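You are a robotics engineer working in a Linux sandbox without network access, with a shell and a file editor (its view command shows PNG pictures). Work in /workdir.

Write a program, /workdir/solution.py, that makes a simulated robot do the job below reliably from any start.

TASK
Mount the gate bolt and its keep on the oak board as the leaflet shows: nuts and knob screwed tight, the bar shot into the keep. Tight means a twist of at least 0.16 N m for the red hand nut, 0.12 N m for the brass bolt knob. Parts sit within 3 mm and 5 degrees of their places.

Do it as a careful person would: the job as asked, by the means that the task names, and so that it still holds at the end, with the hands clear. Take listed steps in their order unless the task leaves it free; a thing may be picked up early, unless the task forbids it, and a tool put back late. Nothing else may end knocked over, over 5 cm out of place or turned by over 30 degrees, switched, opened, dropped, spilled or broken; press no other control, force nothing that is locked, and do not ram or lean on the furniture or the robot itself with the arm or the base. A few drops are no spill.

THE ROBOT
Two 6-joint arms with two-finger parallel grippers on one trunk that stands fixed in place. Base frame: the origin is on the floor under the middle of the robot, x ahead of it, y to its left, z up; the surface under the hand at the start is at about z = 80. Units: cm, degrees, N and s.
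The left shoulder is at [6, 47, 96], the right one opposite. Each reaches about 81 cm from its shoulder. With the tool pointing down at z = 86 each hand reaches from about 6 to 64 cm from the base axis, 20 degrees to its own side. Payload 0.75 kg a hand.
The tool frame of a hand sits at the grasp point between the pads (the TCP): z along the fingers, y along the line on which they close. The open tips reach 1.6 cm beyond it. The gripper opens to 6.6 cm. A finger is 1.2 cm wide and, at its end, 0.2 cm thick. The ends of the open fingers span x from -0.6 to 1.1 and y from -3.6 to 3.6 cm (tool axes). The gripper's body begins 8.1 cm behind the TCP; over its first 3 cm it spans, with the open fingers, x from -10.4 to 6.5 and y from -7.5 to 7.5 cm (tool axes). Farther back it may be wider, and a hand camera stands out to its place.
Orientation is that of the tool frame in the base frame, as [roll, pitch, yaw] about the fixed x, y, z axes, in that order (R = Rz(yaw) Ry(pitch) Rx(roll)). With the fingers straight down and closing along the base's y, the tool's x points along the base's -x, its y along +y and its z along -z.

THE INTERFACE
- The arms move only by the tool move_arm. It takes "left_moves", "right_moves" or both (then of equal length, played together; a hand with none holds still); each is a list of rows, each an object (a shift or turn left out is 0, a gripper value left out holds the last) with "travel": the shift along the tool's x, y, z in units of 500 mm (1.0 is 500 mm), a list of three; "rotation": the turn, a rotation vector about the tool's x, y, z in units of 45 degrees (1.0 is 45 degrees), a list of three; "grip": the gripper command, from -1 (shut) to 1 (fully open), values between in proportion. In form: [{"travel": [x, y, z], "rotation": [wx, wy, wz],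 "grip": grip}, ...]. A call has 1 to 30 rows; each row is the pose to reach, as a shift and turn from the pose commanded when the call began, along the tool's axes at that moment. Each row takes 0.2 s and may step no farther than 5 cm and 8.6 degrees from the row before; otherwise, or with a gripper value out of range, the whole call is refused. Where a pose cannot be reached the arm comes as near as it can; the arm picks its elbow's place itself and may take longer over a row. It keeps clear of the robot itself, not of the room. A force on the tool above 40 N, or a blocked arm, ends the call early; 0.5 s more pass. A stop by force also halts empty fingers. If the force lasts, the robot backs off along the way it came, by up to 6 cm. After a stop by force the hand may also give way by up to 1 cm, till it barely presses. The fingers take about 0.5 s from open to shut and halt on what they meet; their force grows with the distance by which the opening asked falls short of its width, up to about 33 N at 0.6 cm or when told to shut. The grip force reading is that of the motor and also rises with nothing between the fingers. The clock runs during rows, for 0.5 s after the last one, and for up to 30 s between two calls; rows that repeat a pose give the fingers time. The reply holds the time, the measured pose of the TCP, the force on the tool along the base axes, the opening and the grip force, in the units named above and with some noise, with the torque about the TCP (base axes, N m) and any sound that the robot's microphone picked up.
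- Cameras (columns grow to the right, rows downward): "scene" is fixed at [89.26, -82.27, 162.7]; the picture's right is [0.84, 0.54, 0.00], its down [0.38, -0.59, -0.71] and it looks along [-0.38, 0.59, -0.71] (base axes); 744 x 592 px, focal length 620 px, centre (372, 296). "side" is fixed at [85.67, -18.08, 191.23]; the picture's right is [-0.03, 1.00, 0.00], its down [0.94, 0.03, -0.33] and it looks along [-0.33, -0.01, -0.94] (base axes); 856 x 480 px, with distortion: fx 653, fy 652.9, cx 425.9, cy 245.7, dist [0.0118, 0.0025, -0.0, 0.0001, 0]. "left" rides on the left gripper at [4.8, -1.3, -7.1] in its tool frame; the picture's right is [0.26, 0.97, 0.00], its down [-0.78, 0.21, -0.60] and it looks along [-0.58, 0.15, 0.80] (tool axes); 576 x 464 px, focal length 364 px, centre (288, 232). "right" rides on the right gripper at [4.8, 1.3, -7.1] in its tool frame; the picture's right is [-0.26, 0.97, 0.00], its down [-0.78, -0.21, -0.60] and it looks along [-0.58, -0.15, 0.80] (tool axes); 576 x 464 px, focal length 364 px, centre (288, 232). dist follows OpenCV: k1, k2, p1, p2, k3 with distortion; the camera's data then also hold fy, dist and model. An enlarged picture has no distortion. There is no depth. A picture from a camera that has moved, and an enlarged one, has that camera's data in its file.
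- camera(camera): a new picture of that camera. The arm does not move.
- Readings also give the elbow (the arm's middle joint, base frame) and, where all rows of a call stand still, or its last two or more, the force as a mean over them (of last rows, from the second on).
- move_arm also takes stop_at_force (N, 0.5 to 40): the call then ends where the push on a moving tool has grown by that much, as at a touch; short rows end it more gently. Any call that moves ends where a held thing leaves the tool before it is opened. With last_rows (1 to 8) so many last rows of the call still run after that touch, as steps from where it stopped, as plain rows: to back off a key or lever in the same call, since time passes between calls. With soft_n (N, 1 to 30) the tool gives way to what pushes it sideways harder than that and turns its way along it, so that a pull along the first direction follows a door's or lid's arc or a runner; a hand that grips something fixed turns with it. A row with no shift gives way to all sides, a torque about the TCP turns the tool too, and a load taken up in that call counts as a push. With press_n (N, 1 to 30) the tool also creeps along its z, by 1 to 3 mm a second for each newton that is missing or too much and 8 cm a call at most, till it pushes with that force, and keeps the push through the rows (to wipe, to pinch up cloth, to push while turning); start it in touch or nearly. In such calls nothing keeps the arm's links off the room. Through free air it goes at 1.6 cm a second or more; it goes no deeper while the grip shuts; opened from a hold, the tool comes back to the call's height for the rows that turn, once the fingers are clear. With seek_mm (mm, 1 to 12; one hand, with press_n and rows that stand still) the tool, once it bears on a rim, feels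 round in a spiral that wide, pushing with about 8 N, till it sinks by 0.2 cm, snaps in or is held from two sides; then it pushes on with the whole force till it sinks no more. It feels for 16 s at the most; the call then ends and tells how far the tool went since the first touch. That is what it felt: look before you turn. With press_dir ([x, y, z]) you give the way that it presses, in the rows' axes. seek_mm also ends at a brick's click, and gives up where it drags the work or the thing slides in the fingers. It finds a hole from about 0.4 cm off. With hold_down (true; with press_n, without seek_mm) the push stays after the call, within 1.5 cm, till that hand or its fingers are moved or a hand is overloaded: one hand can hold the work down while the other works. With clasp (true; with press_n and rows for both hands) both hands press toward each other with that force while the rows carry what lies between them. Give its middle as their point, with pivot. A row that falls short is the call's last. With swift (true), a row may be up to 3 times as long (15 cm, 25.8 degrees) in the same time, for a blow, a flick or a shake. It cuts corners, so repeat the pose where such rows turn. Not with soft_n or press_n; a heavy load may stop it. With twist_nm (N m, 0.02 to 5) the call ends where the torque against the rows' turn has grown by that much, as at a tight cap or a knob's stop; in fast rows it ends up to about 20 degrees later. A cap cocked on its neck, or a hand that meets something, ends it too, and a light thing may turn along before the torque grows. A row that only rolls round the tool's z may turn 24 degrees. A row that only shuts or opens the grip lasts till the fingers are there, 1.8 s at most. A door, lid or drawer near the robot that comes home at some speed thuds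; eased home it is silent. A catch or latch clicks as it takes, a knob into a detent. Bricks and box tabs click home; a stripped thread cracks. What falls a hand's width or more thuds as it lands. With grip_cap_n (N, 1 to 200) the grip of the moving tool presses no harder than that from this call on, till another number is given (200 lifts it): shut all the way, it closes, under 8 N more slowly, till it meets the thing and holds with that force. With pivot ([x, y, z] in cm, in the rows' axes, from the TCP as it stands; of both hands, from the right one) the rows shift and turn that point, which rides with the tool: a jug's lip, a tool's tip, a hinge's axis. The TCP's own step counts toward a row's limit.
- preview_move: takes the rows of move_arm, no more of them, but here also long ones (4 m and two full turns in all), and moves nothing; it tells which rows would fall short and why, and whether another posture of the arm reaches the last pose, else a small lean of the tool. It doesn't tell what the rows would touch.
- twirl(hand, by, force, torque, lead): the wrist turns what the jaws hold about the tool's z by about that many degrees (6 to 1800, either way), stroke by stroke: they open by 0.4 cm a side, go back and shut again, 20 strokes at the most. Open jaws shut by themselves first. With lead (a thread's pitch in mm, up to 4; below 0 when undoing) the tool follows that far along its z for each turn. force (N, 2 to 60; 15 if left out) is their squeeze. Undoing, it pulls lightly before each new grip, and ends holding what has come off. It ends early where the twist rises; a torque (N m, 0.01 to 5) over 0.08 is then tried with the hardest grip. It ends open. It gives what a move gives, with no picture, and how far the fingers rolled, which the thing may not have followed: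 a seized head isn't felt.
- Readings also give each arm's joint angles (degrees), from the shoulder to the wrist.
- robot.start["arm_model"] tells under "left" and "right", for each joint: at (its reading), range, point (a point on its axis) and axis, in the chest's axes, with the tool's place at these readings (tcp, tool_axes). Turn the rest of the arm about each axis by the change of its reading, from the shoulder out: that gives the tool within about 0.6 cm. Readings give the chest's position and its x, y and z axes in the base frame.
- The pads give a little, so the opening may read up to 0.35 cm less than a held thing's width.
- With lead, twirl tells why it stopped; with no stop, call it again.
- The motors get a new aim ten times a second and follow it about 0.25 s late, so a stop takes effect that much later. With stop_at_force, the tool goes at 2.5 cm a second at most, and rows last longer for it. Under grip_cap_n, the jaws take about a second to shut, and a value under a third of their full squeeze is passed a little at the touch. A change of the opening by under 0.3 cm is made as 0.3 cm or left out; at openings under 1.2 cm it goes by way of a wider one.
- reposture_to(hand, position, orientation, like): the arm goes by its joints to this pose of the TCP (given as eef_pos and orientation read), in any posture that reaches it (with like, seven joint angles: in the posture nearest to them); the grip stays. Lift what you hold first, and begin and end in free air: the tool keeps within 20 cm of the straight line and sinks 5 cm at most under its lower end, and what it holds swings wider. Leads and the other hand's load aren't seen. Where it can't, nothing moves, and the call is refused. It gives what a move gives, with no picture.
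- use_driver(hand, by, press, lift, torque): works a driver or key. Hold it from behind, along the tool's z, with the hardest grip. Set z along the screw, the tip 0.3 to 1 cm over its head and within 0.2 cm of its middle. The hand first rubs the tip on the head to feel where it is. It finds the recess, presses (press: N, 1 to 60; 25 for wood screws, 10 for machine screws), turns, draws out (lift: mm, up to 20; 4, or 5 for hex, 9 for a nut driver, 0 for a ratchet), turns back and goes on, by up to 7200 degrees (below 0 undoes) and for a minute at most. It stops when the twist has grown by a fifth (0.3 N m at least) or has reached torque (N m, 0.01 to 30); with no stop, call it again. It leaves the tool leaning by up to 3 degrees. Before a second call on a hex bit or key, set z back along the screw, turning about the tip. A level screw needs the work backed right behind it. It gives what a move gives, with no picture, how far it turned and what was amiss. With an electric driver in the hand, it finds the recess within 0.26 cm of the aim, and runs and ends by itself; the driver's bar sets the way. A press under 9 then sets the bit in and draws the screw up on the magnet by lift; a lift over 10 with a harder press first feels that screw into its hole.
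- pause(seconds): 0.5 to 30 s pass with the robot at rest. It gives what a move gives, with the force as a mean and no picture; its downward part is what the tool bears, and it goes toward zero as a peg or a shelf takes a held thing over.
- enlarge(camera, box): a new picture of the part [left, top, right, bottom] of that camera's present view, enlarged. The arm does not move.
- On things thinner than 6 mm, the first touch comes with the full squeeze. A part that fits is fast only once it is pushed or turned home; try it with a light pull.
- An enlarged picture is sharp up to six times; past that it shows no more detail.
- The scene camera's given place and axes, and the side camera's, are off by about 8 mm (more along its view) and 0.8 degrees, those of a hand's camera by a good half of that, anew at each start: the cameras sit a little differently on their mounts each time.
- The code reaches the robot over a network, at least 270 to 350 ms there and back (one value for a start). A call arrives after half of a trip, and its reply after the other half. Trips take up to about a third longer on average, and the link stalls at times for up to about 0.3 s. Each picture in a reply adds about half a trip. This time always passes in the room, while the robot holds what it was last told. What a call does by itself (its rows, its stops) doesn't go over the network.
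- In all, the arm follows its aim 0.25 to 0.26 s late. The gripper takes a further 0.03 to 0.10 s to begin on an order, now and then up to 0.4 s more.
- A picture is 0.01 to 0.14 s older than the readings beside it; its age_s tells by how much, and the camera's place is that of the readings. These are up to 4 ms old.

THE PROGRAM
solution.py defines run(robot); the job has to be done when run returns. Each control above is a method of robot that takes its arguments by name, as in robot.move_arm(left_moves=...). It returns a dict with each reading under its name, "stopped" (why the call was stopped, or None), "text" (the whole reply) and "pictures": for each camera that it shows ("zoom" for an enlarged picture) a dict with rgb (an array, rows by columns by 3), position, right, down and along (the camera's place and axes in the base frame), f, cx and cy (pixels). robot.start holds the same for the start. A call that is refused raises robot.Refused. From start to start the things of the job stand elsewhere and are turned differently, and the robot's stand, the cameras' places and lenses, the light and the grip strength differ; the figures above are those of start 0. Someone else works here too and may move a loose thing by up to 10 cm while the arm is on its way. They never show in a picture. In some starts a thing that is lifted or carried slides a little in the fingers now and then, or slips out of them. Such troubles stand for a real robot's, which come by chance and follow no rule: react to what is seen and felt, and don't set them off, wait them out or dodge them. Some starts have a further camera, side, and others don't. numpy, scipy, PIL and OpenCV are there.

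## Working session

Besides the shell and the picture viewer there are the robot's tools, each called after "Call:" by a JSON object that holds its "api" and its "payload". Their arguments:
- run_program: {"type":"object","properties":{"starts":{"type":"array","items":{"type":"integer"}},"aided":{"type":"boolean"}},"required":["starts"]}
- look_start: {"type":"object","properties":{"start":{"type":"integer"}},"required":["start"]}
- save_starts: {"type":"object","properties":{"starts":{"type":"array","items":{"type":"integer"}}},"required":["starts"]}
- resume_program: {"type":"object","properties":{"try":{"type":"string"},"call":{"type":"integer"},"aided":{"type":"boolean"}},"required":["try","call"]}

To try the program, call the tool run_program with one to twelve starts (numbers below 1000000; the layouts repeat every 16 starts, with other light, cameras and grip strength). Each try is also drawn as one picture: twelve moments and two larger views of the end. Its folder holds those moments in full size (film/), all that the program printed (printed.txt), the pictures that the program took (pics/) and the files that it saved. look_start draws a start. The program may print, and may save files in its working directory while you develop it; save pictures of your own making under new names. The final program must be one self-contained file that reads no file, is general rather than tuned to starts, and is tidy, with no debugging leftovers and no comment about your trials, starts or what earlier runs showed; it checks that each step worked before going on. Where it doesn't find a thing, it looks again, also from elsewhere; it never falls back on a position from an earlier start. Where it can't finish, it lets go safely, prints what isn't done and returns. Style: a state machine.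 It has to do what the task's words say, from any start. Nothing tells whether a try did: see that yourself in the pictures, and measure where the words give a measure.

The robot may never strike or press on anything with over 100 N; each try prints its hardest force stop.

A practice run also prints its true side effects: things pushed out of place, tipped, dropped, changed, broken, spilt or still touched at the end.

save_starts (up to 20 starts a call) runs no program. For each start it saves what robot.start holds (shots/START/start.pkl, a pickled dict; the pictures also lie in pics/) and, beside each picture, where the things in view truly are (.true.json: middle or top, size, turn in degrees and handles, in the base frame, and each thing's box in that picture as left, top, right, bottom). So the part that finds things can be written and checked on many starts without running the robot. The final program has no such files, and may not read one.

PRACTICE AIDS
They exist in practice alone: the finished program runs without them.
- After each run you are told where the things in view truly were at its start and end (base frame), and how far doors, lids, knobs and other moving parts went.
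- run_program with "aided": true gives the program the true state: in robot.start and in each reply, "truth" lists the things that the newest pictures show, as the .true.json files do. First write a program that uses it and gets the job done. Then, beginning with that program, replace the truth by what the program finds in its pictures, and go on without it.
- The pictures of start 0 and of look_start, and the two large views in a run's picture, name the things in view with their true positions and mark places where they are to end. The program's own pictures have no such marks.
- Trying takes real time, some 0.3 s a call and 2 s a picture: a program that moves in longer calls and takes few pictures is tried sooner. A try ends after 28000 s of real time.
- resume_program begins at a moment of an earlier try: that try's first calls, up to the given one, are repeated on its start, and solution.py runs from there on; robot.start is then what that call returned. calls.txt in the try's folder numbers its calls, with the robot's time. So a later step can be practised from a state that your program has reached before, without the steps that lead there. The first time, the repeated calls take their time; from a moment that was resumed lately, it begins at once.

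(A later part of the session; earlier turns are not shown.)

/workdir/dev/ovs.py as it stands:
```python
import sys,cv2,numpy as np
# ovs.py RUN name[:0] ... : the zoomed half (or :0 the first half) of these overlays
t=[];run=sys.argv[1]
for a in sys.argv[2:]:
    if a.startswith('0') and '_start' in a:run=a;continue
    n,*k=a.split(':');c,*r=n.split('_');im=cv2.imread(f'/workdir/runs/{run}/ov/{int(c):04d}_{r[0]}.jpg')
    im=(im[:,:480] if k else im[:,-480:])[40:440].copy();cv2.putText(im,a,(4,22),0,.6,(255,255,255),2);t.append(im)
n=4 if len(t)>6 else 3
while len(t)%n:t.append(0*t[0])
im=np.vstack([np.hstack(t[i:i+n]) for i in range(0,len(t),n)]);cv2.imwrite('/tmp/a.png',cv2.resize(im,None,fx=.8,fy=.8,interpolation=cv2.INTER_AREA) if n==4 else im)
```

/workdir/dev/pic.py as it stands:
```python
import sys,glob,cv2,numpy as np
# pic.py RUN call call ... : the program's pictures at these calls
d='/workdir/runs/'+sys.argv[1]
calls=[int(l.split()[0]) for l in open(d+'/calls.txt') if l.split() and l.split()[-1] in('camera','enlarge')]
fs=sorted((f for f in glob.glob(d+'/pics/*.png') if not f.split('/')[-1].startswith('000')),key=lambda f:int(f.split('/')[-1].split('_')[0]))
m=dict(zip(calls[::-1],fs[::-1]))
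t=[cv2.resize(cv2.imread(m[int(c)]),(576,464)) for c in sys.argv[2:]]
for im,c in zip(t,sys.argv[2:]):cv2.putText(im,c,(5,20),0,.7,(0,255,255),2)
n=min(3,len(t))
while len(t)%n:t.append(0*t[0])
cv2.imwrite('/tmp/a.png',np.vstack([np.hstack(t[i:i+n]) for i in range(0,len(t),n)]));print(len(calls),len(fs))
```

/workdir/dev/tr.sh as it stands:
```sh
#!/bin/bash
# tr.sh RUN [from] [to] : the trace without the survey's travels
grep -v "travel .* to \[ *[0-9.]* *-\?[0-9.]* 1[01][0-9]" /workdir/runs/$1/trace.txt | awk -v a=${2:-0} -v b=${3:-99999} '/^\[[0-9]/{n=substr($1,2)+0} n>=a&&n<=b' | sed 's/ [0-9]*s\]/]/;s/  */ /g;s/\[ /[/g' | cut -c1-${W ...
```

View /tmp/a.png

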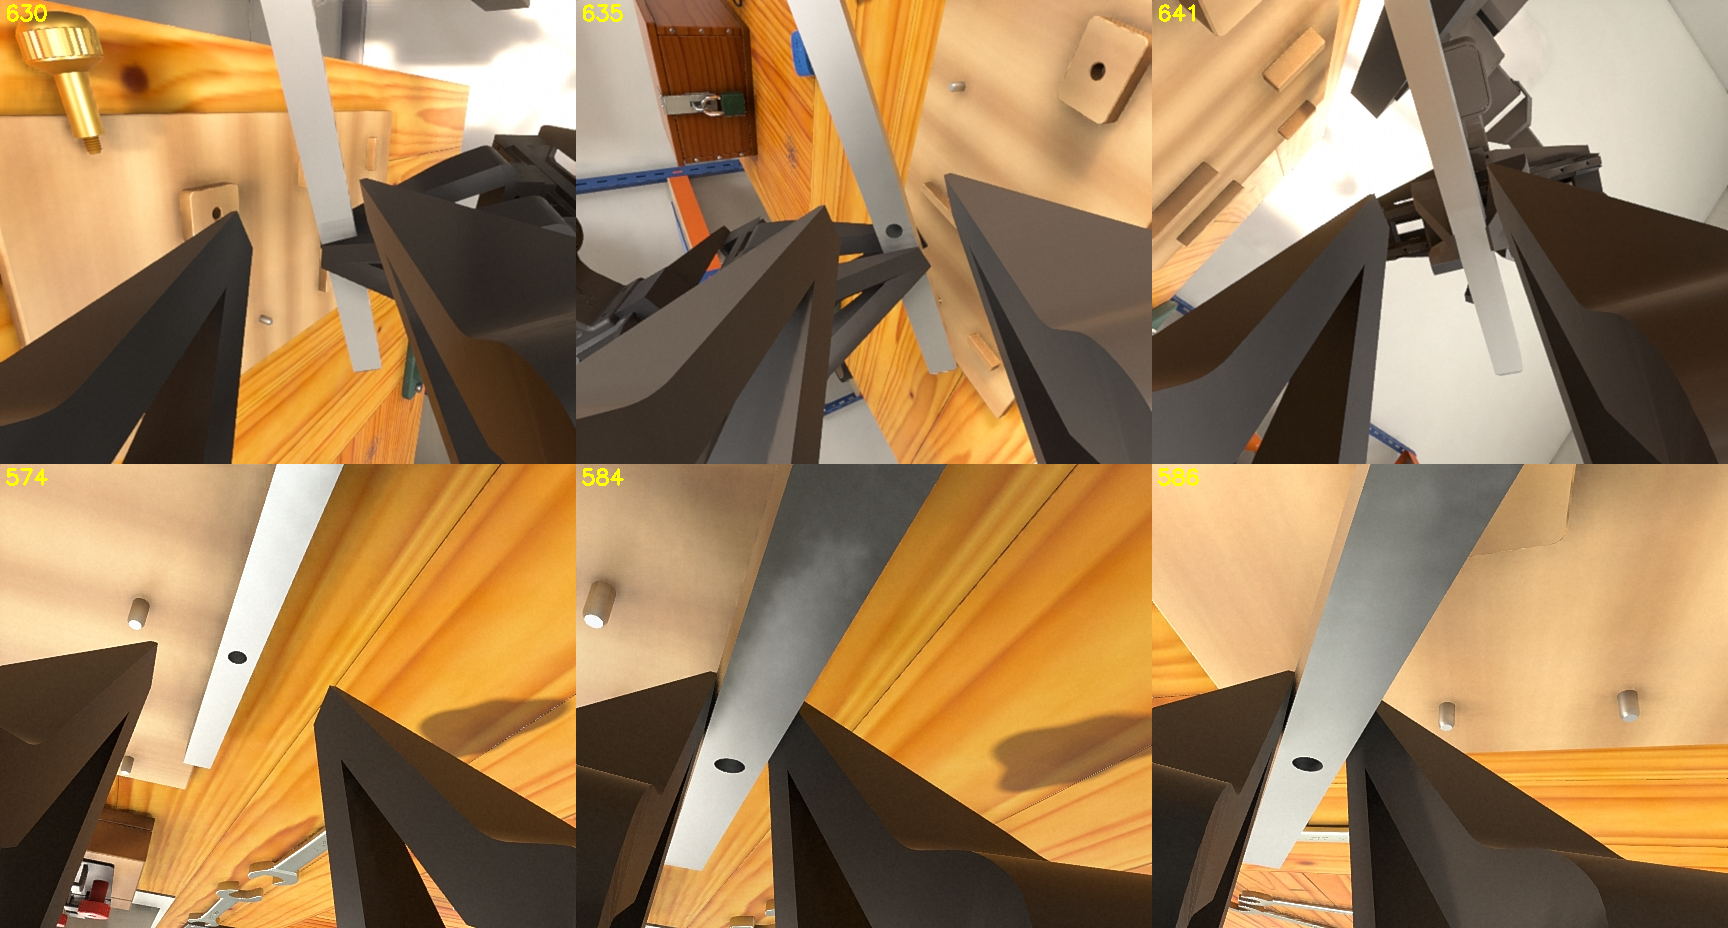

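```bash
cd /workdir && sed -n 1,335p dev/src/20_shape.py
```

```text
# ---------------------------------------------------------------- shapes, and fitting them to pictures

# A material is told from its surroundings by one mix of R, G and B that is higher inside it.
ANY, BLACK, RED, STEEL, SHADE = range(5)
SIGHT_LINE = np.r_[0.1:1:0.1, 1:4.5:0.2][:, None]
MIX = np.array([[0, 0, 0], [-1, 0, 0.6], [1, -2, 1], [-0.35, 0, 1], [-0.6, -0.3, 0]], float)


class Shape:
    """The edges of a rigid thing, with enough of its volume to tell which of them a camera sees."""

    def __init__(self, step, inner=0.4, graze=0.0):
        """inner is the weight of edges within the outline. An edge counts as hidden if the line of sight to it
        clears the body by less than the share graze of the distance."""
        self.step, self.rows, self.limbs, self.boxes, self.rounds = step, [], [], [], []
        self.inner, self.margin = inner, 0.03 - graze * SIGHT_LINE

    def edge(self, a, b, n1, n2, kind=ANY, smooth=False, weight=1.0, face=False):
        a, b = np.array(a, float), np.array(b, float)
        length = np.linalg.norm(b - a)
        count = max(1, round(length / self.step))
        weight *= min(1.0, length / self.step)
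        for t in (np.arange(count) + 0.5) / count:
            self.rows.append([*(a + t * (b - a)), *((b - a) / length), *n1, *n2, kind, smooth, weight, face])

    def prism(self, outline, lo, hi, kind, axes=(0, 1, 2), weights=(1.0, 1.0), face=False):
        """An anticlockwise outline in the first two axes, drawn out along the third."""
        A = np.eye(3)[list(axes)]
        pts = np.array(outline, float) @ A[:2]
        sides = unit(np.roll(pts, -1, 0) - pts)
        normals = np.cross(sides, A[2])
        for i, a in enumerate(pts):
            b = pts[(i + 1) % len(pts)]
            if weights[0]:
                self.edge(a + lo * A[2], b + lo * A[2], -A[2], normals[i], kind, weight=weights[0])
            self.edge(a + hi * A[2], b + hi * A[2], A[2], normals[i], kind, weight=weights[1], face=face)
            if weights[0]:
                smooth = normals[i] @ normals[i - 1] > 0.5
                self.edge(a + lo * A[2], a + hi * A[2], normals[i - 1], normals[i], kind, smooth, weights[0])

    def ring(self, centre, r, n1, n2, kind, weight=1.0, count=None, face=False, smooth=False):
        """A circle about z; the normals of the faces that meet in it are given as (outward, up)."""
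        count = count or max(12, round(2 * np.pi * r / self.step))
        for t in np.arange(count) * 2 * np.pi / count:
            out, up = np.array([np.cos(t), np.sin(t), 0]), np.array([0, 0, 1.0])
            self.rows.append([*(centre + r * out), -out[1], out[0], 0, *(n1[0] * out + n1[1] * up),
                              *(n2[0] * out + n2[1] * up), kind, smooth, weight, face])

    def lathe(self, xy, profile, kind, weight=1.0, foot=1.0):
        """A turned body; the profile lists (radius, height) from the bottom up, and may have a weight for each."""
        pts, weights = np.array(profile, float), np.broadcast_to(weight, len(profile))
        sides = unit(np.diff(pts, axis=0))
        normals = np.vstack([[0, -1], sides[:, ::-1] * [1, -1], [0, 1]])
        for i, (r, z) in enumerate(pts):
            if i or foot:
                self.ring(np.array([*xy, z]), r, normals[i], normals[i + 1], kind, weights[i] * (1 if i else foot),
                          smooth=normals[i] @ normals[i + 1] > 0.9)
        for a, b, n, weight in zip(pts, pts[1:], normals[1:], weights[1:]):
            if b[1] > a[1]:
                self.limbs.append((np.array([*xy, 0.0]), a, b, n, kind, weight))
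        self.rounds.append((np.array(xy, float), pts))

    def solid(self, lo, hi):
        self.boxes.append((np.array(lo, float), np.array(hi, float)))

    def inside(self, P, margin=np.array([0.03])):
        hit = np.zeros(P.shape[:-1], bool)
        for lo, hi in self.boxes:
            hit |= ((P > lo + margin) & (P < hi - margin)).all(-1)
        for xy, pts in self.rounds:
            r = np.interp(P[..., 2], pts[:, 1], pts[:, 0], left=-1, right=-1)
            hit |= np.hypot(P[..., 0] - xy[0], P[..., 1] - xy[1]) < r - margin[..., 0]
        return hit

    def seen(self, eye):
        """Points of the edges seen from eye: place, tangent, outward direction, material and weight."""
        rows = [np.asarray(self.rows)]
        self.rows = rows[0]
        for origin, a, b, n, kind, weight in self.limbs:
            d = eye - origin
            reach = (a[0] * n[0] - (d[2] - a[1]) * n[1]) / (n[0] * max(np.hypot(*d[:2]), 1e-6))
            if abs(reach) < 1:
                count = max(1, round(np.linalg.norm(b - a) / min(self.step, 0.2)))
                for t in np.arctan2(d[1], d[0]) + np.arccos(reach) * np.array([1, -1]):
                    B = np.array([[np.cos(t), np.sin(t), 0], [0, 0, 1]])
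                    normal, look = n @ B, 0.01 * unit(d - a @ B)
                    rows.append([[*(origin + (a + s * (b - a)) @ B), *(unit(b - a) @ B), *(normal + look),
                                  *(normal - look), kind, 1, weight, 0] for s in (np.arange(count) + 0.5) / count])
        rows = np.vstack(rows)
        to_eye = unit(eye - rows[:, :3])
        f1, f2 = (rows[:, 6:9] * to_eye).sum(1) > 0, (rows[:, 9:12] * to_eye).sum(1) > 0
        keep = (f1 ^ f2) | (f1 & f2 & (rows[:, 13] == 0))
        rows, to_eye, crease, f1 = rows[keep], to_eye[keep], (f1 & f2)[keep], f1[keep]
        line = to_eye[:, None] * SIGHT_LINE
        keep = ~self.inside(rows[:, None, :3] + line, self.margin).any(1)
        face = (rows[:, 15] > 0) & f1
        inner = ~face & (crease | self.inside(rows[:, None, :3] - line).any(1))
        out = np.where(face[:, None], rows[:, 9:12] - rows[:, 6:9] * (rows[:, 6:9] * rows[:, 9:12]).sum(1)[:, None],
                       rows[:, 6:9] + rows[:, 9:12])
        kind = np.where(inner, ANY, rows[:, 12]).astype(int)
        weight = rows[:, 14] * np.where(inner, self.inner, 1.0)
        return rows[keep, :3], rows[keep, 3:6], out[keep], kind[keep], weight[keep]


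class Group:
    """Shapes at given poses that are fitted as one. Screens are further shapes that only hide them;
    if marks are given, only the edges close to these points count."""

    def __init__(self, members, screens=(), marks=None):
        self.members, self.screens, self.marks = list(members), list(screens), marks

    def seen(self, eye):
        found = []
        for i, (shape, T) in enumerate(self.members):
            P, D, out, kind, weight = shape.seen(apply(inv(T), eye))
            P, free = apply(T, P), np.ones(len(P), bool)
            if self.marks is not None:
                free = np.linalg.norm(P[:, None] - self.marks, axis=2).min(1) < 0.9
            line = P[:, None] + unit(eye - P)[:, None] * SIGHT_LINE
            for other, place in self.members[:i] + self.members[i + 1:] + self.screens:
                free &= ~other.inside(apply(inv(place), line)).any(1)
            found.append([a[free] for a in (P, D @ T[:3, :3].T, out @ T[:3, :3].T, kind, weight)])
        return [np.concatenate(a) for a in zip(*found)]


def rounded(a, b, r):
    turn = np.radians([0, 30, 60, 90])
    return [((a - r) * sx + r * np.cos(t + k * np.pi / 2), (b - r) * sy + r * np.sin(t + k * np.pi / 2))
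            for k, (sx, sy) in enumerate([(1, 1), (-1, 1), (-1, -1), (1, -1)]) for t in turn]


SHEET, GUIDE_TOP, GUIDE_OUT, GUIDE_IN, HOLE_Y, HOLE_R = 0.3, 2.0, 0.97, 0.73, 2.0, 0.36


def fitting(half, guides, holes):
    """The bolt plate or the keep: a sheet with holes, under square guides that run along x."""
    s = Shape(0.25)
    s.prism(rounded(half, 2.9, 0.4), 0, SHEET, BLACK, weights=(0.7, 1.0))
    s.solid([-half + 0.05, -2.85, 0], [half - 0.05, 2.85, SHEET])
    o, i, top, roof = GUIDE_OUT, GUIDE_IN, GUIDE_TOP, GUIDE_TOP - GUIDE_OUT + GUIDE_IN
    arch = [(i, SHEET), (o, SHEET), (o, top - 0.2), (o - 0.06, top - 0.06), (o - 0.2, top), (0.2 - o, top),
            (0.06 - o, top - 0.06), (-o, top - 0.2), (-o, SHEET), (-i, SHEET), (-i, roof), (i, roof)]
    for x in guides:
        s.prism(arch, x - 1, x + 1, BLACK, axes=(1, 2, 0))
        s.solid([x - 1, 0.05 - o, roof], [x + 1, o - 0.05, top])
        s.solid([x - 1, i, 0], [x + 1, o, top - 0.1])
        s.solid([x - 1, -o, 0], [x + 1, -i, top - 0.1])
    for x, y in holes:
        s.ring(np.array([x, y, SHEET]), HOLE_R, (0, 1), (-1, 0), ANY, 1.2)
    return s


OAK_TOP, STUD_TOP, PLATE_X, KEEP_X = 3.6, 1.2, -2.0, 6.7
STUDS = [(PLATE_X - 1, 2), (PLATE_X + 1, -2), (KEEP_X, -2)]
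TRAY_STANDS = [((x - a, y - b, 0), (x + a, y + b, 0.85)) for x, y, a, b in (
    (-12, -4.8, 0.35, 1.5), (-2, -4.8, 0.35, 1.5), (-13, 3.1, 0.35, 2.6), (-5, 3.1, 0.35, 2.6), (6.9, -3.3, 1.7, 1.5),
    (2.5, 5, 0.25, 0.25), (8.25, 5, 0.25, 0.25), (14, 5, 0.25, 0.25))]
LEAFLET_PANEL, LEAFLET_SLOPE = 30.0, rot(-28 * X)


def stud(s, xy, top=STUD_TOP, weight=2.0):
    s.lathe(xy, [(0.3, 0), (0.3, top - 0.12), (0.2, top)], STEEL, weight, foot=0.3)


def oak_board():
    s = Shape(0.4)
    for a, b in ((-10.5, 4.66), (5.06, 10.5)):
        s.solid([a, -5, -OAK_TOP], [b, 5, 0])
        for y in (-4.98, 4.98):
            s.edge((a, y, -0.03), (b, y, -0.03), Z, np.sign(y) * Y)
        for x, side in ((a, -1), (b, 1)):
            s.edge((x, -5, -0.03), (x, 5, -0.03), Z, side * X)
    for xy in STUDS:
        stud(s, xy)
    stud(s, (KEEP_X, 2), 0.9)
    return s


def hand_nut():
    s = Shape(0.15)
    s.lathe((0, 0), [(0.65, 0), (0.65, 1.8), (1.19, 1.8), (1.19, 2.8)], RED, foot=0.7)
    s.ring(np.array([0, 0, 2.8]), 0.32, (0, 1), (-1, 0), ANY)
    return s


def knob():
    s = Shape(0.15, inner=1.0, graze=0.05)
    s.lathe((0, 0), [(0.2, 0), (0.3, 0.12), (0.3, 0.7), (0.55, 0.7), (0.55, 2.93), (1.24, 3.48), (1.22, 4.36),
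                     (0.9, 4.61), (0.5, 4.74), (0.05, 4.8)], ANY, [2.5] * 5 + [1] * 5)
    return s


def steel_bar(hole):
    s = Shape(0.3)
    h = 0.65
    for k in range(4):
        R = rot([90 * k, 0, 0])
        up, side = R @ [0, 0, 1.0], R @ [0, 1.0, 0]
        s.edge(R @ [-8, h, h], R @ [8, h, h], up, side, ANY)
        for e in (-1, 1):
            slope = unit(up * 0.5 + [0.24 * e, 0, 0])
            s.edge(R @ [8 * e, -h, h], R @ [8 * e, h, h], up, slope, ANY, weight=1.5)
            s.edge(R @ [8.5 * e, -0.41, 0.41], R @ [8.5 * e, 0.41, 0.41], slope, (e, 0, 0), ANY, weight=3)
    if hole:
        s.ring(h * Z, 0.32, (0, 1), (-1, 0), ANY, 4.0, count=16)
    s.solid([-8, -h, -h], [8, h, h])
    s.solid([-8.5, -0.41, -0.41], [8.5, 0.41, 0.41])
    return s


def parts_board():
    s = Shape(0.6)
    s.prism([(16.5, 8.5), (-16.5, 8.5), (-16.5, -8.5), (16.5, -8.5)], -0.9, 0, ANY, weights=(0, 1.0))
    for lo, hi in TRAY_STANDS:
        s.prism([hi[:2], (lo[0], hi[1]), lo[:2], (hi[0], lo[1])], 0, hi[2], ANY, weights=(0, 2.0))
    return s


def leaflet():
    s = Shape(0.8)
    foot, top = np.array([0, -9.65, 0.1]), np.array([0, -9.65, 0]) + LEAFLET_PANEL * LEAFLET_SLOPE[:, 2]
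    front = -LEAFLET_SLOPE[:, 1]
    for side in (-1, 1):
        s.edge(foot + 21 * side * X, top + 21 * side * X, front, side * X)
        s.edge((21 * side, -9.65, 0.2), (21 * side, 9.65, 0.2), Z, side * X)
    s.edge(foot - 21 * X, foot + 21 * X, front, -Z)
    s.edge(top - 21 * X, top + 21 * X, front, Y)
    return s


def candidates(view, uv, normal, kind, span):
    """Looks across each edge point for steps in colour: the best three, as offsets and strengths."""
    step = max(0.5, span / 12)
    s = np.arange(-span - 2 * step, span + 2.01 * step, step)
    along = normal[:, ::-1] * [1, -1]
    grid, side = uv[:, None] + s[:, None] * normal[:, None], along[:, None] * max(1.2, step)
    strips = view.sample(np.hstack([grid - side, grid, grid + side]), max(0.7, 0.7 * step))
    strip = strips.reshape(len(uv), 3, len(s), 3).mean(1)
    change = strip[:, 2:] - strip[:, :-2]
    level = np.sqrt(strip[:, 1:-1].mean(2) + 25)
    plain = np.linalg.norm(change, axis=2) * 0.5
    strength = np.where(kind[:, None] == ANY, plain, -np.einsum("nsc,nc->ns", change, MIX[kind])) / level
    a, b, c = strength[:, :-2], strength[:, 1:-1], strength[:, 2:]
    peak = np.where((b > a) & (b >= c) & (b > 0), b, 0)
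    offset = s[2:-2] + step * 0.5 * (a - c) / np.minimum(a - 2 * b + c, -1e-6)
    best = np.argsort(-peak, axis=1)[:, :3]
    peak, offset = np.take_along_axis(peak, best, 1), np.take_along_axis(offset, best, 1)
    return np.where(peak > 0, offset, 0), peak ** 2 / (peak ** 2 + 0.25) * (peak / (peak[:, :1] + 1e-6)) ** 0.5


def edge_points(shape, T, view):
    P, D, out, kind, weight = shape.seen(apply(inv(T), view.T[:3, 3]))
    W = apply(T, P)
    uv = view.project(W)
    tangent = view.project(W + 0.01 * D @ T[:3, :3].T) - uv
    normal = unit(tangent[:, ::-1] * [1, -1] + 1e-9)
    normal *= np.where((normal * (view.project(W + 0.01 * out @ T[:3, :3].T) - uv)).sum(1) < 0, -1, 1)[:, None]
    depth = view.depth(W)
    weight = weight * np.clip(np.linalg.norm(tangent, axis=1) * depth / view.f / 0.007, 0, 1)
    ok = view.shows(W)
    return P[ok], uv[ok], normal[ok], kind[ok], weight[ok], depth[ok]


NUDGES = [nudged(np.eye(4), 1e-3 * e) for e in np.eye(6)]


def fit(sights, T, sigma, spans, prior=None, frame=np.eye(4)):
    """Moves the pose T until a shape's edges lie on the pictures' edges; sights pairs shapes with views.

    sigma (cm and degrees, at and along a frame in the shape) is how far it may stray from the prior pose,
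    and spans are how far the edges are sought in each round. Returns the pose and the share of edges found.
    """
    prior = T if prior is None else prior
    R, p = frame[:3, :3], frame[:3, 3]
    A = np.block([[R.T, np.radians(np.cross(p, R.T))], [np.zeros((3, 3)), R.T]]) / np.asarray(sigma)[:, None]
    stiff, share = A.T @ A, 0.0
    for span in spans:
        parts = []
        for shape, view in sights:
            P, uv, normal, kind, weight, depth = edge_points(shape, T, view)
            if len(P) < 6:
                continue
            scale = view.f / np.median(depth)
            pixels = max(2.5, span * scale)
            offset, strength = candidates(view, uv, normal, kind, pixels)
            J = np.stack([((view.project(apply(T @ step, P)) - uv) * normal).sum(1) * 1e3 for step in NUDGES], 1)
            noise = np.full(len(P), np.hypot(0.4, 0.012 * scale))
            parts.append((J, offset, strength, weight, np.full(len(P), pixels), noise))
        if not parts:
            return T, 0.0
        J, offset, strength, weight, pixels, noise = (np.concatenate(a) for a in zip(*parts))
        away = inv(T) @ prior
        x0, x = np.r_[away[:3, 3], rotvec(away[:3, :3])], np.zeros(6)
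        for width in (0.7, 0.5, 0.4, 0.3, 0.22, 0.16, 0.16):
            tolerance = np.maximum(width * pixels, 1.3 * noise)
            miss = offset - (J @ x)[:, None]
            like = strength * np.exp(-0.5 * (miss / tolerance[:, None]) ** 2)
            total = like.sum(1) + 1e-9
            w = weight * total / (total + 0.15) / np.maximum(tolerance, noise) ** 2
            H = J.T @ (J * w[:, None]) + stiff
            x = x + np.linalg.solve(H, J.T @ (w * (like * miss).sum(1) / total) + stiff @ (x0 - x))
        T = nudged(T, x)
        near = strength * np.exp(-0.5 * ((offset - (J @ x)[:, None]) / (2.5 * noise[:, None])) ** 2)
        share = near.max(1) @ weight / weight.sum()
    return T, share


def surest(fits):
    return max(fits, key=lambda found: found[1], default=(None, 0.0))


FINGER_TIP = 1.6
PAD = np.array([0.33, 0, FINGER_TIP])  # midway between the fingertips, in the tool's frame


def finger_corners(side, width, length):
    """The four corners of a finger's section at that distance from its tip, in the tool's frame."""
    x0, x1 = -0.163 - 0.367 * length, 0.83 + 0.189 * length
    y0, y1 = width / 2 + 0.1 * length, width / 2 + 0.147 + 0.455 * length
    return np.array([[x, side * y, FINGER_TIP - length] for x, y in ((x0, y0), (x1, y0), (x1, y1), (x0, y1))])


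def fingers(width):
    s = Shape(0.12)
    for side in (-1, 1):
        tip, root = finger_corners(side, width, 0), finger_corners(side, width, 4.0)
        normals = unit(np.cross(np.roll(tip, -1, 0) - tip, tip - root)) * side
        for i in range(4):
            s.edge(tip[i], root[i], normals[i - 1], normals[i], BLACK, weight=0.4)
            s.edge(tip[i], tip[(i + 1) % 4], (0, 0, 1), normals[i], BLACK, weight=2.0)
    return s
```

```bash
cd /workdir && dev/tr.sh 038_start48 640 830 | grep -v "settle\|travel" | cut -c1-200 | sed -E 's/z\[[^]]*\]//g; s/share //g' | head -90
```

```text
[641] watch_bar 0.58 d[0.01 -0. 0.03] [-0.01 -0.02 -0.04] | 0.57 d[-0.01 0.02 -0. ] [-0. -0. -0.35] [0.57, 0.53, 0.56] rel [-11.49 0.03 0.97]  
[643] watch_bar 0.59 d[-1.19 0. 0.03] [-0.01 -0.02 -0.05] | 0.50 d[0. -0.01 0. ] [-0. 0. -0.15] [0.5, 0.49, 0.48] rel [-9.48 0.01 0.95]  yaw-0.
[645] watch_bar 0.59 d[-1.2 0. 0.03] [-0.01 -0.02 -0.02] | 0.49 d[-0.01 -0.02 -0. ] [-0. 0. -0.22] [0.49, 0.48, 0.48] rel [-7.46 0. 0.96]  yaw
[647] ===== SHOOT bar cpu 99
[652] sight_oak 0.70 d[-0.21 0.23 -0.15] [0.27 0.17 0.12] [40.49 -16.29 83.46]  yaw-88.5
[652] refit bar 0.84 d[0.2 0.06 0.18] [-0.02 0.84 0.35] [-7.26 0.06 1.13]  yaw0.4
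[661] close_in miss [0.07 -0.02 0.16 -0. -0.1 0.01] w1.26
[662] align_scene 0.53 d[0.33 -0.31 0.02] [-0.01 -0.02 -0.34] [0.1, 0.1, 0.1, 0.12, 0.15, 0.2, 0.22, 0.53, 0.53]
[664] watch_bar 0.53 d[-1.2 0. 0.02] [-0.01 -0.02 -0. ] | 0.64 d[-0.02 -0.02 -0.01] [-0. 0. -0.18] [0.64, 0.63, 0.59] rel [-7.24 0. 0.97]  yaw-0
[669] watch_bar 0.53 d[0.02 -0.01 0.02] [-0.01 -0.02 0.03] | 0.48 d[-0. 0.38 0. ] [-0. -0. 0.13] [0.47, 0.48, 0.45] rel [-5.58 0. 0.99]  yaw0.2
[669] feed None gate -6.50 x -5.58
[671] watch_bar 0.50 d[-1.17 -0.02 0.01] [-0.01 -0.01 0.05] | 0.52 d[-0. -0.07 -0. ] [-0. -0. 0.3] [0.52, 0.52, 0.49] rel [-3.57 0.03 0.97]  y
[675] sight_oak 0.65 d[0.03 0.13 -0.02] [0.35 -0.04 0.3 ] [40.49 -16.35 83.46]  yaw-88.4
[675] refit bar 0.86 d[-0.05 -0.01 0.01] [-0. -0. 0.19] [-3.62 -0.01 0.96]  yaw0.2
[675] ===== SHOOT bar cpu 107
[679] sight_oak 0.67 d[-0.06 0.01 0.01] [0.25 0. 0.09] [40.5 -16.29 83.47]  yaw-88.4
[679] refit bar 0.80 d[0.07 -0.01 -0.01] [0. -0. 0.16] [-3.54 -0.01 0.94]  yaw0.2
[684] close_in miss [0.13 -0.04 0.25 0.05 -0.56 0.18] w1.26
[685] align_scene 0.54 d[-0.01 -0.12 0.03] [-0. -0.02 -0.1 ] [0.1, 0.1, 0.12, 0.12, 0.13, 0.15, 0.18, 0.21, 0.54]
[687] watch_bar 0.54 d[0.03 -0.01 0.02] [-0.01 -0.02 -0.01] | 0.52 d[0.01 -0.36 0.01] [-0. -0. -0.1] [0.46, 0.45, 0.52] rel [-3.55 0. 0.97]  yaw
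[691] sight_oak 0.66 d[0.02 0.05 -0.01] [0.35 0.09 -0.07] [40.5 -16.34 83.47]  yaw-88.4
[691] refit bar 0.83 d[-0. 0.06 0. ] [0. -0. 0.17] [-3.56 0.06 0.95]  yaw0.2
[691] ===== SHOOT bar cpu 114
[695] sight_oak 0.67 d[-0.02 0.01 -0.01] [0.22 0.04 0.03] [40.51 -16.32 83.46]  yaw-88.4
[695] refit bar 0.81 d[0.02 0.05 -0.01] [-0. -0. 0.17] [-3.54 0.05 0.94]  yaw0.2
[700] close_in miss [-0.08 -0.05 0.1 -0.07 0.07 0.29] w1.26
[701] align_scene 0.53 d[-0. 0. 0.02] [-0.01 -0.02 -0.5 ] [0.11, 0.11, 0.12, 0.14, 0.15, 0.19, 0.19, 0.23, 0.53]
[703] watch_bar 0.53 d[-1.2 -0. 0.02] [-0.01 -0.02 0.02] | 0.57 d[-0. -0.15 -0. ] [-0. 0. -0.04] [0.57, 0.54, 0.25] rel [-3.47 -0. 0.94]  yaw-0.
[707] sight_oak 0.64 d[0.02 0.04 -0.03] [0.22 0.16 -0.57] [40.6 -16.32 83.45]  yaw-88.9
[707] refit bar 0.85 d[-0.05 -0.02 0.01] [0. -0. 0.27] [-3.52 -0.02 0.96]  yaw0.3
[707] ===== SHOOT bar cpu 120
[711] sight_oak 0.67 d[-0.02 -0.03 0.01] [0.29 -0.01 0.06] [40.57 -16.3 83.46]  yaw-88.9
[711] refit bar 0.81 d[0.06 -0.02 -0.02] [-0. -0. 0.23] [-3.47 -0.02 0.93]  yaw0.2
[716] close_in miss [-0.08 -0.08 0.09 0.31 -0.07 -0.02] w1.26
[717] align_scene 0.54 d[0.01 0.02 0.02] [-0.01 -0.02 0.33] [0.09, 0.11, 0.12, 0.14, 0.14, 0.18, 0.18, 0.22, 0.54]
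[719] watch_bar 0.54 d[0. 0. 0.02] [-0.01 -0.02 -0.01] | 0.48 d[-0.01 -0.11 -0. ] [-0. 0. 0.15] [0.48, 0.47, 0.27] rel [-3.53 0.01 0.94]  yaw0.
[723] sight_oak 0.64 d[-0. -0. -0.] [0.34 0.1 -0.1 ] [40.58 -16.3 83.45]  yaw-89.2
[723] refit bar 0.81 d[-0.12 0.04 0.03] [0. -0. -0.11] [-3.65 0.04 0.98]  yaw-0.1
[723] ===== SHOOT bar cpu 126
[727] sight_oak 0.68 d[0.02 0. 0.02] [0.3 0.08 0.03] [40.58 -16.32 83.47]  yaw-89.2
[727] refit bar 0.80 d[0.08 0.03 -0.01] [-0. -0. -0.11] [-3.57 0.03 0.94]  yaw-0.1
[735] close_in miss [0.08 -0.09 0.2 0.01 -0.14 0.04] w1.26
[736] align_scene 0.54 d[-0.04 0.02 0.02] [-0.01 -0.02 0.12] [0.09, 0.11, 0.11, 0.12, 0.14, 0.17, 0.18, 0.19, 0.54]
[738] watch_bar 0.53 d[-1.19 -0. 0.02] [-0.01 -0.02 0.02] | 0.48 d[-0.02 -0.43 -0.01] [-0. 0. 0.33] [0.47, 0.47, 0.48] rel [-3.54 0.02 0.97]  ya
[742] sight_oak 0.64 d[-0.02 0.13 -0.04] [0.28 0.17 0.39] [40.58 -16.29 83.44]  yaw-89.2
[742] refit bar 0.81 d[-0.1 -0.01 0.02] [0. -0. -0.02] [-3.64 -0.01 0.97]  yaw-0.0
[742] ===== SHOOT bar cpu 133
[746] sight_oak 0.67 d[0. -0.01 0.02] [0.29 -0.04 0.03] [40.57 -16.3 83.46]  yaw-89.2
[746] refit bar 0.79 d[0.07 -0.03 -0.01] [-0. -0. -0.05] [-3.57 -0.03 0.94]  yaw-0.1
[750] close_in miss [-0.05 -0.13 -0.03 -0.22 0.2 0.27] w1.26
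[751] align_scene 0.54 d[0.02 -0.1 0.02] [-0.01 -0.02 -0.57] [0.11, 0.11, 0.12, 0.12, 0.12, 0.14, 0.18, 0.2, 0.54]
[753] watch_bar 0.54 d[0.01 -0.01 0.02] [-0.01 -0.02 0.02] | 0.44 d[0.01 -0.42 0. ] [-0. -0. 0.32] [0.42, 0.43, 0.44] rel [-3.5 -0.01 0.94]  yaw
[757] sight_oak 0.65 d[0.03 0.11 -0.04] [0.33 0.23 -0.18] [40.61 -16.33 83.44]  yaw-89.4
[757] refit bar 0.85 d[-0.18 -0.01 0.02] [0. -0. 0.32] [-3.68 -0.01 0.97]  yaw0.3
[757] ===== SHOOT bar cpu 138
[761] sight_oak 0.67 d[-0.03 -0.01 0.02] [0.27 -0.01 0.03] [40.59 -16.31 83.46]  yaw-89.4
[761] refit bar 0.80 d[0.07 -0.01 -0.01] [0. -0. 0.32] [-3.6 -0.01 0.94]  yaw0.3
[766] close_in miss [-0.04 -0.04 0.15 0.02 0.11 0.04] w1.26
[767] align_scene 0.54 d[-0. -0.09 0.02] [-0.01 -0.02 0.06] [0.09, 0.11, 0.12, 0.14, 0.15, 0.15, 0.18, 0.21, 0.54]
[769] watch_bar 0.53 d[-1.19 -0. 0.02] [-0.01 -0.02 0. ] | 0.52 d[0.02 -0.09 0.01] [-0. -0. 0.2] [0.52, 0.51, 0.24] rel [-3.53 0.03 0.92]  yaw0
[773] sight_oak 0.65 d[-0.01 0.05 0.01] [0.38 0.09 0.11] [40.59 -16.31 83.46]  yaw-89.5
[773] refit bar 0.83 d[-0.02 0.02 -0. ] [0. -0. 0.26] [-3.55 0.02 0.95]  yaw0.3
[773] ===== SHOOT bar cpu 144
[773] PRINT bar, shoot: the bar does not go home
[773] ===== RECOVER bar cpu 144
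[777] ===== SURVEY bar cpu 144
[818] measure_joints [249, 427] [array([0.42, -0.12, -0.09, -0.09, -1.56, -1.06]), array([0.48, -0.09, 0.36, -2.69, -0.56, -1.03])]
[818] survey missed [] oak [40.45 -16.69 83.62]  yaw-90.0 
 knob [51.28 7.54 81.32]  yaw117.6
[818] ===== PLAN bar cpu 168
[818] ===== SHOOT bar cpu 168
[822] sight_oak 0.68 d[-0.21 0.06 0.16] [0.51 0.62 0.58] [40.51 -16.48 83.78]  yaw-89.4
[822] refit bar 0.76 d[0.04 0. -0.02] [-0. -0. 0.18] [-3.51 0. 0.93]  yaw0.2
```

```bash
cd /workdir && cat > dev/t.sh <<'E'
#!/bin/bash
/workdir/dev/tr.sh $1 $2 $3 | grep -v "${4:-NOTHING}" | cut -c1-220 | sed -E 's/ z\[-?0\. -?0\. 1\. ?\]//g; s/share //g'
E
chmod +x dev/t.sh; dev/t.sh 038_start55 615 650 settle; echo; dev/t.sh 038_start59 655 690 settle; python dev/ovs.py 038_start55 $(ls runs/038_start55/ov | awk -F_ '$1>=630 && $1<=650' | sed 's/^0*//; s/.jpg//' | tail -4); cp /tmp/a.png /tmp/b.png; grep -n "enlarge\|camera" runs/038_start59/calls.txt | awk '$0+0>=676 && $0+0<=687'
```

```text
[615] close_in miss [0.05 -0.07 -0.01 -0.24 -0.02 -0.11] w1.25
[615] grasp 0.70 d[0.55 0.34 0.06] [0.03 0. -0.31] w1.25
[617] sight_held 0.67 d[0.01 -0.01 -0.01] [-0.06 -0.24 -0.06] w1.25 nominal [-1.83 -0.01 1.88]
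[617] ===== HAND_OVER bar cpu 95
[618] travel right to [34. -4. 91.] lean 45 miss [-0.09 -0.06 -0.27] q [42. 28. 91. 52. 59. -56.]
[619] sight_held 0.72 d[0.01 0. -0.01] [-0.05 -0.22 -0.1 ] w1.25 nominal [-1.81 -0.01 1.87]
[620] travel left to [28.95 1.67 95.12] lean 57 miss [-0.26 -0.43 0.95] q [79. 19. 106. -74. 48. 2.]
[623] travel right to [34. 4. 91.] lean 25 miss [0.08 0.09 -0.12] q [61. 32. 75. 3. 47. -81.]
[624] sight_held 0.84 d[0.01 0. -0. ] [-0.01 0.06 0.08] w1.25 nominal [-1.82 0. 1.88]
[625] travel left to [35.67 12.37 92.43] lean 67 miss [-0.51 -0.35 0.19] q [25. 30. 99. 69. 79. -49.]
[637] close_in miss [-0.21 0.08 0.04 0.45 0.01 -0.34] w1.28
[637] grasp 0.62 d[-0.4 -0. -0.06] [0.03 -2.66 -0.34] w1.28
[641] sight_held 0.48 d[-0.64 0.01 -0.07] [-0.07 -1.47 0.38] w1.28 nominal [-1.09 -0.03 1.57]
[641] ===== INSERT bar cpu 97
[642] travel left to [28.05 0.37 90.58] lean 12 miss [0.26 -0.19 0.49] q [63. 28. 81. 6. 61. -30.]
[644] sight_oak 0.75 d[-0.07 -0.41 -0.16] [0.11 -0.39 -0.98] [34.57 -8.77 83.6 ] yaw-90.6
[646] sight_held 0.54 d[0.51 -0.02 0.13] [0.05 0.45 -0.23] w1.28 nominal [-1.54 -0.04 1.59]
[648] sight_held 0.48 d[-0.21 0. -0.02] [-0.01 1.61 -0.02] w1.28 nominal [-1.54 -0.04 1.59]
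[648] PRINT bar, insert: the bar is not seen in the left hand
[648] ===== RECOVER bar cpu 99

[656] close_in miss [-0.01 -0.06 -0.04 -0.14 0.1 -0.02] w2.26
[657] STOP stopped in row 11 (right hand): the torque grew by the amount asked; the commanded pose is now the measured one
[657] wind True 325 twist -0.080 q5 -98
[657] ===== TIGHTEN nut 3 cpu 116
[662] sight_oak 0.68 d[0. 0.04 0.03] [0.99 -0.49 0.43] [38.32 -21.21 83.44] z[-0.02 0.01 1. ] yaw-88.1
[662] refit nut 3 0.80 d[-0.01 -0.05 -0.14] [-0.39 -0.01 0. ] [6.78 -2.05 0.28] z[-0.02 0.03 1. ] yaw0.0
[665] close_in miss [-0.04 -0.04 0.07 -0.12 -0.14 0.01] w2.22
[668] PRINT nut 3: done
[668] ===== PLAN nut 3 cpu 118
[668] fetch left give cost 14.1 thing [27.66 24.47 80.73] z[-0.99 -0.1 -0. ] yaw96.0 spot None
[668] ===== PICK bar cpu 124
[671] travel left to [27.16 28.97 87.64] lean 15 miss [-0.13 -0.09 0.14] q [31. -8. 139. 19. 41. 114.]
[672] identify bar 0.82 d[0.07 0.32 0.24] [0.08 0.05 0.1 ]
[679] close_in miss [-0.09 0.01 -0.17 0.09 0.17 -0.1 ] w1.25
[679] grasp 0.77 d[-0.07 0.25 0.06] [0.04 0.43 -3.43] w1.25
[681] sight_held 0.65 d[-0.06 -0.04 0.1 ] [-0.09 0.42 -0.73] w1.25 nominal [2.54 0.1 2.01]
[681] ===== HAND_OVER bar cpu 124
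[682] travel left to [34. 4. 91.] lean 55 miss [0.15 -0.05 0.43] q [39. 30. 95. 65. 61. 113.]
[683] sight_held 0.67 d[-0.2 -0.16 0.02] [-0.02 0.05 -0.42] w1.25 nominal [2.78 0.02 1.91]
[684] travel right to [28.92 -0.56 95.67] lean 54 miss [0.07 0.12 0.77] q [81. 26. 90. -60. 64. -15.]
[685] PRINT bar, hand_over: the bar is not seen in the other hand
[685] ===== RECOVER bar cpu 125
681:681 1406.9 s enlarge
683:683 1411.4 s enlarge
685:685 1417.8 s enlarge
```

View /tmp/b.png

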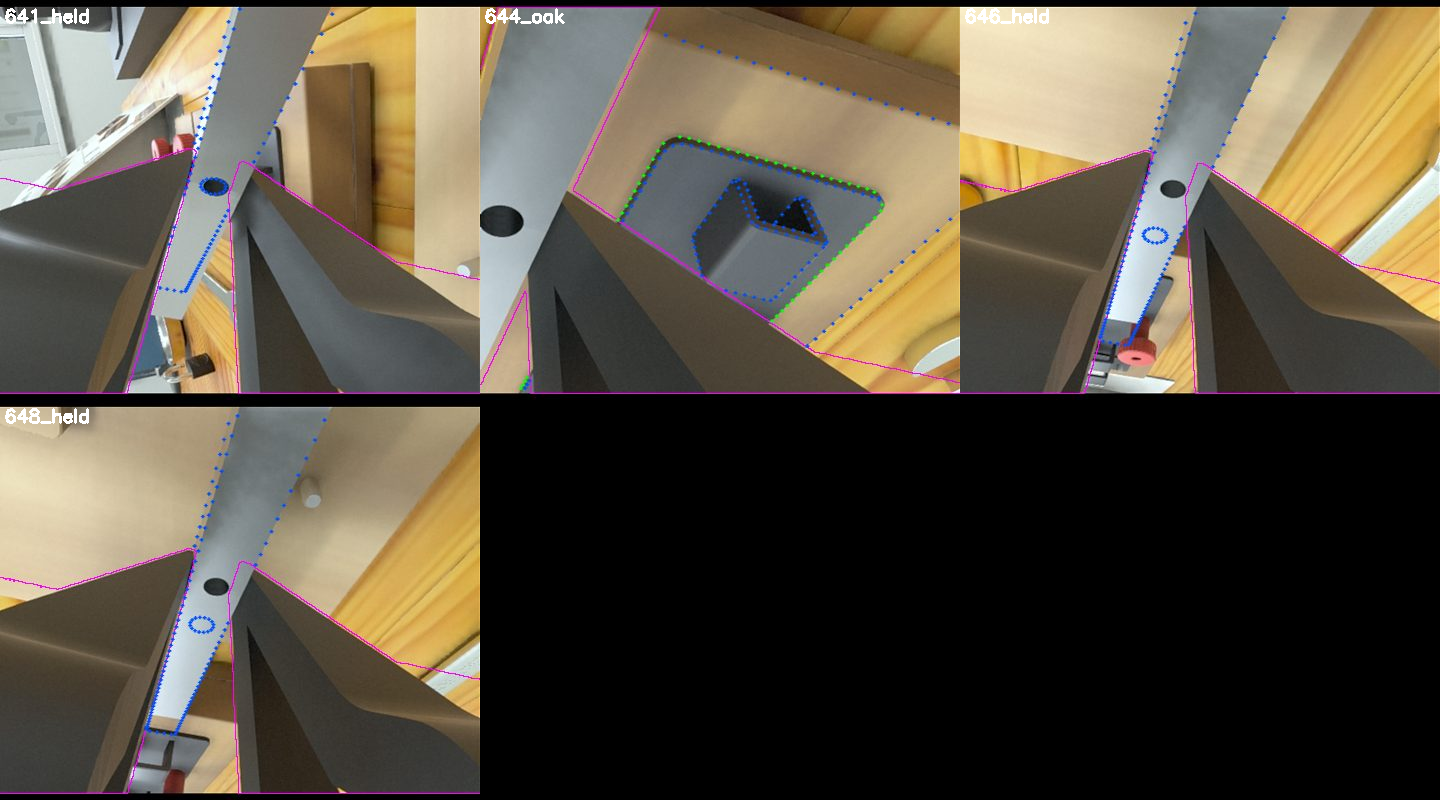

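```bash
cd /workdir && dev/t.sh 038_start59 800 838 "settle\|travel" | sed -E 's/watch_bar .*\| //' | cut -c1-150; echo; dev/t.sh 038_start60 78 99 "settle\|travel"; echo;  dev/t.sh 038_start60 895 914 "settle\|travel"; echo; dev/t.sh 038_start60 1075 1160 "settle"; python dev/pic.py 038_start59 683 685; cp /tmp/a.png /tmp/b.png;  python dev/ovs.py 038_start60 $(ls runs/038_start60/ov | awk -F_ '$1>=88 && $1<=99' | sed 's/^0*//; s/.jpg//' | tail -3) $(ls runs/038_start60/ov | awk -F_ '$1>=900 && $1<=913' | sed 's/^0*//; s/.jpg//' | tail -1) $(ls runs/038_start60/ov | awk -F_ '$1>=1085 && $1<=1104' | grep held | sed 's/^0*//; s/.jpg//' | tail -4)
```

```text
[801] sight_oak 0.61 d[0.02 0.09 -0. ] [0.18 0.31 0.12] [38.37 -21.78 83.53] yaw-89.0
[801] refit bar 0.61 d[0.06 -0.03 0.11] [-0.3 -0.66 0.8 ] [-7.76 -0.03 1.06] z[-0.01 0.01 1. ] yaw0.8
[806] close_in miss [0.03 0.04 0.2 0.63 0.33 -0.19] w1.25
[807] align_scene 0.71 d[-0.06 -0.1 -0.02] [0.01 -0. -0.19] [0.09, 0.12, 0.12, 0.12, 0.16, 0.18, 0.22, 0.24, 0.71]
[809] 0.66 d[0.01 -0. -0.01] [0. 0. -0.13] [0.66, 0.63, 0.6] rel [-7.29 -0. 1.01] z[0.01 -0. 1. ] yaw0.2
[815] 0.75 d[0.02 -0. -0.01] [0. 0. -0.01] [0.75, 0.38, 0.67] rel [-5.93 -0.01 1.01] z[0.01 -0. 1. ] yaw-0
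[817] 0.76 d[0.02 -0.04 -0.01] [0. 0. -0.24] [0.76, 0.76, 0.7] rel [-6.31 -0.01 1.02] z[0.01 0. 1. ] yaw
[823] 0.83 d[-0.01 -0.04 0. ] [0. -0. -0.53] [0.83, 0.75, 0.64] rel [-6.27 -0.01 0.97] z[0.03 0. 1. ] yaw
[825] 0.71 d[0. -0.07 0. ] [0. -0. 0.08] [0.71, 0.7, 0.17] rel [-6.76 0.01 0.99] z[0.02 0. 1. ] yaw1.9
[827] 0.76 d[0. -0.03 -0. ] [-0. 0. -0.03] [0.76, 0.69, 0.12] rel [-6.57 0.01 1.03] z[0.04 -0. 1. ] yaw1.7
[829] 0.72 d[0. 0. 0.] [0. 0. 0.53] [0.72, 0.33, 0.62] rel [-6.77 0. 0.99] z[0.02 0. 1. ] yaw1.1
[835] 0.77 d[0. -0. -0.] [-0. 0. 0.05] [0.77, 0.68, 0.69] rel [-6.42 -0.02 1.04] z[0.04 -0.01 1. ] yaw-1.
[836] feed FAIL gate -6.50 x -7.70
[836] PRINT bar, shoot: the bar does not go into the guide
[836] ===== RECOVER bar cpu 174

[79] sight_oak 0.74 d[0.03 0.03 -0.02] [0.03 0.01 0.3 ] [45.1 -10.47 83.77] yaw-91.2
[79] sight_marks 0.70 [-0. -0.] -0.06 | 0.69 [0. 0.01] -0.45
[81] sight_held 0.59 d[-0.54 -0. 0.27] [-0.06 -0.01 0.02] w1.94 nominal [-3.71 0. 4.41]
[83] sight_marks 0.45 [-0.16 -0.13] 0.68 | 0.00 [0. 0.] 0.00
[91] sight_held 0.63 d[0.01 0. 0.01] [0.22 0.03 -0.11] w1.94 nominal [-3.7 -0. 4.4]
[91] lower 0.44 part-goal [0.05 -0.13 0.76 -0.17 0.2 -0.1 ] entry 1.2
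[93] sight_held 0.65 d[0.07 0. 0.01] [0.17 0.13 -0.09] w1.94 nominal [-3.64 -0. 4.35]
[93] is_down True [0.04 -0.06 0.03 -0.42 -0.05 0. ]
[96] ===== CHECK bolt plate cpu 30
[98] sight_oak 0.60 d[0.14 -0.4 0.07] [-0.74 1.3 0. ] [44.63 -8.44 83.84] z[0.01 -0.02 1. ] yaw-91.0
[98] sight_marks 0.60 [0.01 0. ] 0.02 | 0.83 [0.04 0.04] -0.10
[98] refit bolt plate 0.85 d[0.6 0.14 -0.4 ] [1.27 -0.5 -1.76] [-1.4 0.14 -0.4 ] z[-0.01 -0.02 1. ] yaw-1.8
[98] PRINT bolt plate, check: the bolt plate does not lie in its place
[98] ===== RECOVER bolt plate cpu 30

[896] sight_oak 0.58 d[0.03 0.03 0.01] [-0.12 -0.18 0.08] [42.97 -9.06 83.22] z[0. 0.01 1. ] yaw-88.4
[896] refit nut 3 0.73 d[-0.02 0. 0. ] [-0.1 -0.24 0. ] [6.72 -2.02 0.31] z[0.01 0. 1. ] yaw0.0
[900] close_in miss [0.02 0.01 0.33 0.01 -0.26 -0.07] w2.3
[901] STOP stopped in row 8 (right hand): the torque grew by the amount asked; the commanded pose is now the measured one
[901] wind True 65 twist -0.081 q5 -30
[901] ===== TIGHTEN nut 3 cpu 171
[906] sight_oak 0.58 d[0. -0.01 0.02] [-0.15 -0.27 -0.04] [42.96 -9.06 83.23] z[0. 0.01 1. ] yaw-88.5
[906] refit nut 3 0.73 d[0.03 0. 0.03] [0.11 0.26 -0. ] [6.75 -2.02 0.34] z[0.02 0. 1. ] yaw0.0
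[913] close_in miss [0.09 -0.18 -0.93 -0.33 -2.52 0.12] w0.0
[913] PRINT nut 3, tighten: the right hand closed to 0.0 cm, not on 2.4 cm
[913] ===== RECOVER nut 3 cpu 172

[1075] sight_oak 0.61 d[0. 0.02 0.02] [0.31 0.02 0.07] [44.04 -9.09 83.56] z[-0.01 -0.01 1. ] yaw-88.7
[1075] refit bar 0.76 d[0. -0.02 0.05] [-0. -0. -0.5] [-0.03 -0.02 1. ] yaw-0.5
[1075] PRINT bar: done
[1075] ===== PLAN bar cpu 219
[1075] fetch left give cost 9.6 thing [31.46 20.3 80.72] z[0.25 -0.97 0.07] yaw-75.6 spot None
[1075] ===== PICK knob cpu 221
[1076] travel left to [31.84 18.83 88.05] lean 4 miss [0.33 0.02 -0.44] q [47. 10. 112. 3. 53. -31.]
[1077] identify knob 0.58 d[-0.26 -0.08 0.14] [4.02 3.61 0. ]
[1084] close_in miss [-0.02 0.03 0.29 0.1 0.26 0.34] w1.01
[1084] grasp 0.44 d[-0.23 -0.05 -0.07] [-0.08 0.32 0. ] w1.01
[1086] sight_held 0.73 d[0.15 0.02 0.08] [0.19 -5.54 -0.02] w1.01 nominal [1.91 0.02 0.89]
[1086] ===== HAND_OVER knob cpu 222
[1087] travel left to [37.5 4. 91. ] lean 35 miss [0.05 -0.06 0.4 ] q [45. 25. 93. 36. 43. -52.]
[1088] sight_held 0.75 d[-0.56 0.02 0.42] [0.03 23.66 -0.07] w1.01 nominal [1.9 0.02 0.91]
[1089] travel right to [40.11 -3.44 95.24] lean 51 miss [-0. 0.06 0.63] q [36. 34. 77. 55. 67. 115.]
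[1100] close_in miss [0.11 -0.06 0.15 -0.01 -0.49 0.12] w2.48
[1100] grasp 0.36 d[-0.06 0.07 -0.12] [3.32 2.91 0.02] w2.48
[1104] sight_held 0.83 d[0.48 -0.16 0.11] [-1.9 -5.13 -0. ] w2.48 nominal [-0.97 0.02 4.6 ]
[1104] ===== SEAT knob cpu 223
[1104] PRINT knob, seat: the knob has tipped in the fingers
[1104] ===== RECOVER knob cpu 223
[1108] travel right to [38.75 6.53 87.14] lean 40 miss [0.09 0.09 0.13] q [67. 45. 66. -40. 47. 69.]
[1109] sight_held 0.75 d[-0.31 0.13 -0.04] [2.91 7.89 -0. ] w2.48 nominal [-0.88 0.02 4.62]
[1113] ===== SURVEY knob cpu 223
[1154] measure_joints [27, 365] [array([-0. , 0.48, 0.39, -3.46, 0.04, -0.82]), array([-0. , 0.38, -0.31, 4.22, -0.15, -0.28])]
[1154] PRINT knob, survey: too little of the table is seen to check the arms against
[1154] ===== RECOVER knob cpu 230
[1158] ===== SURVEY knob cpu 230
313 313
```

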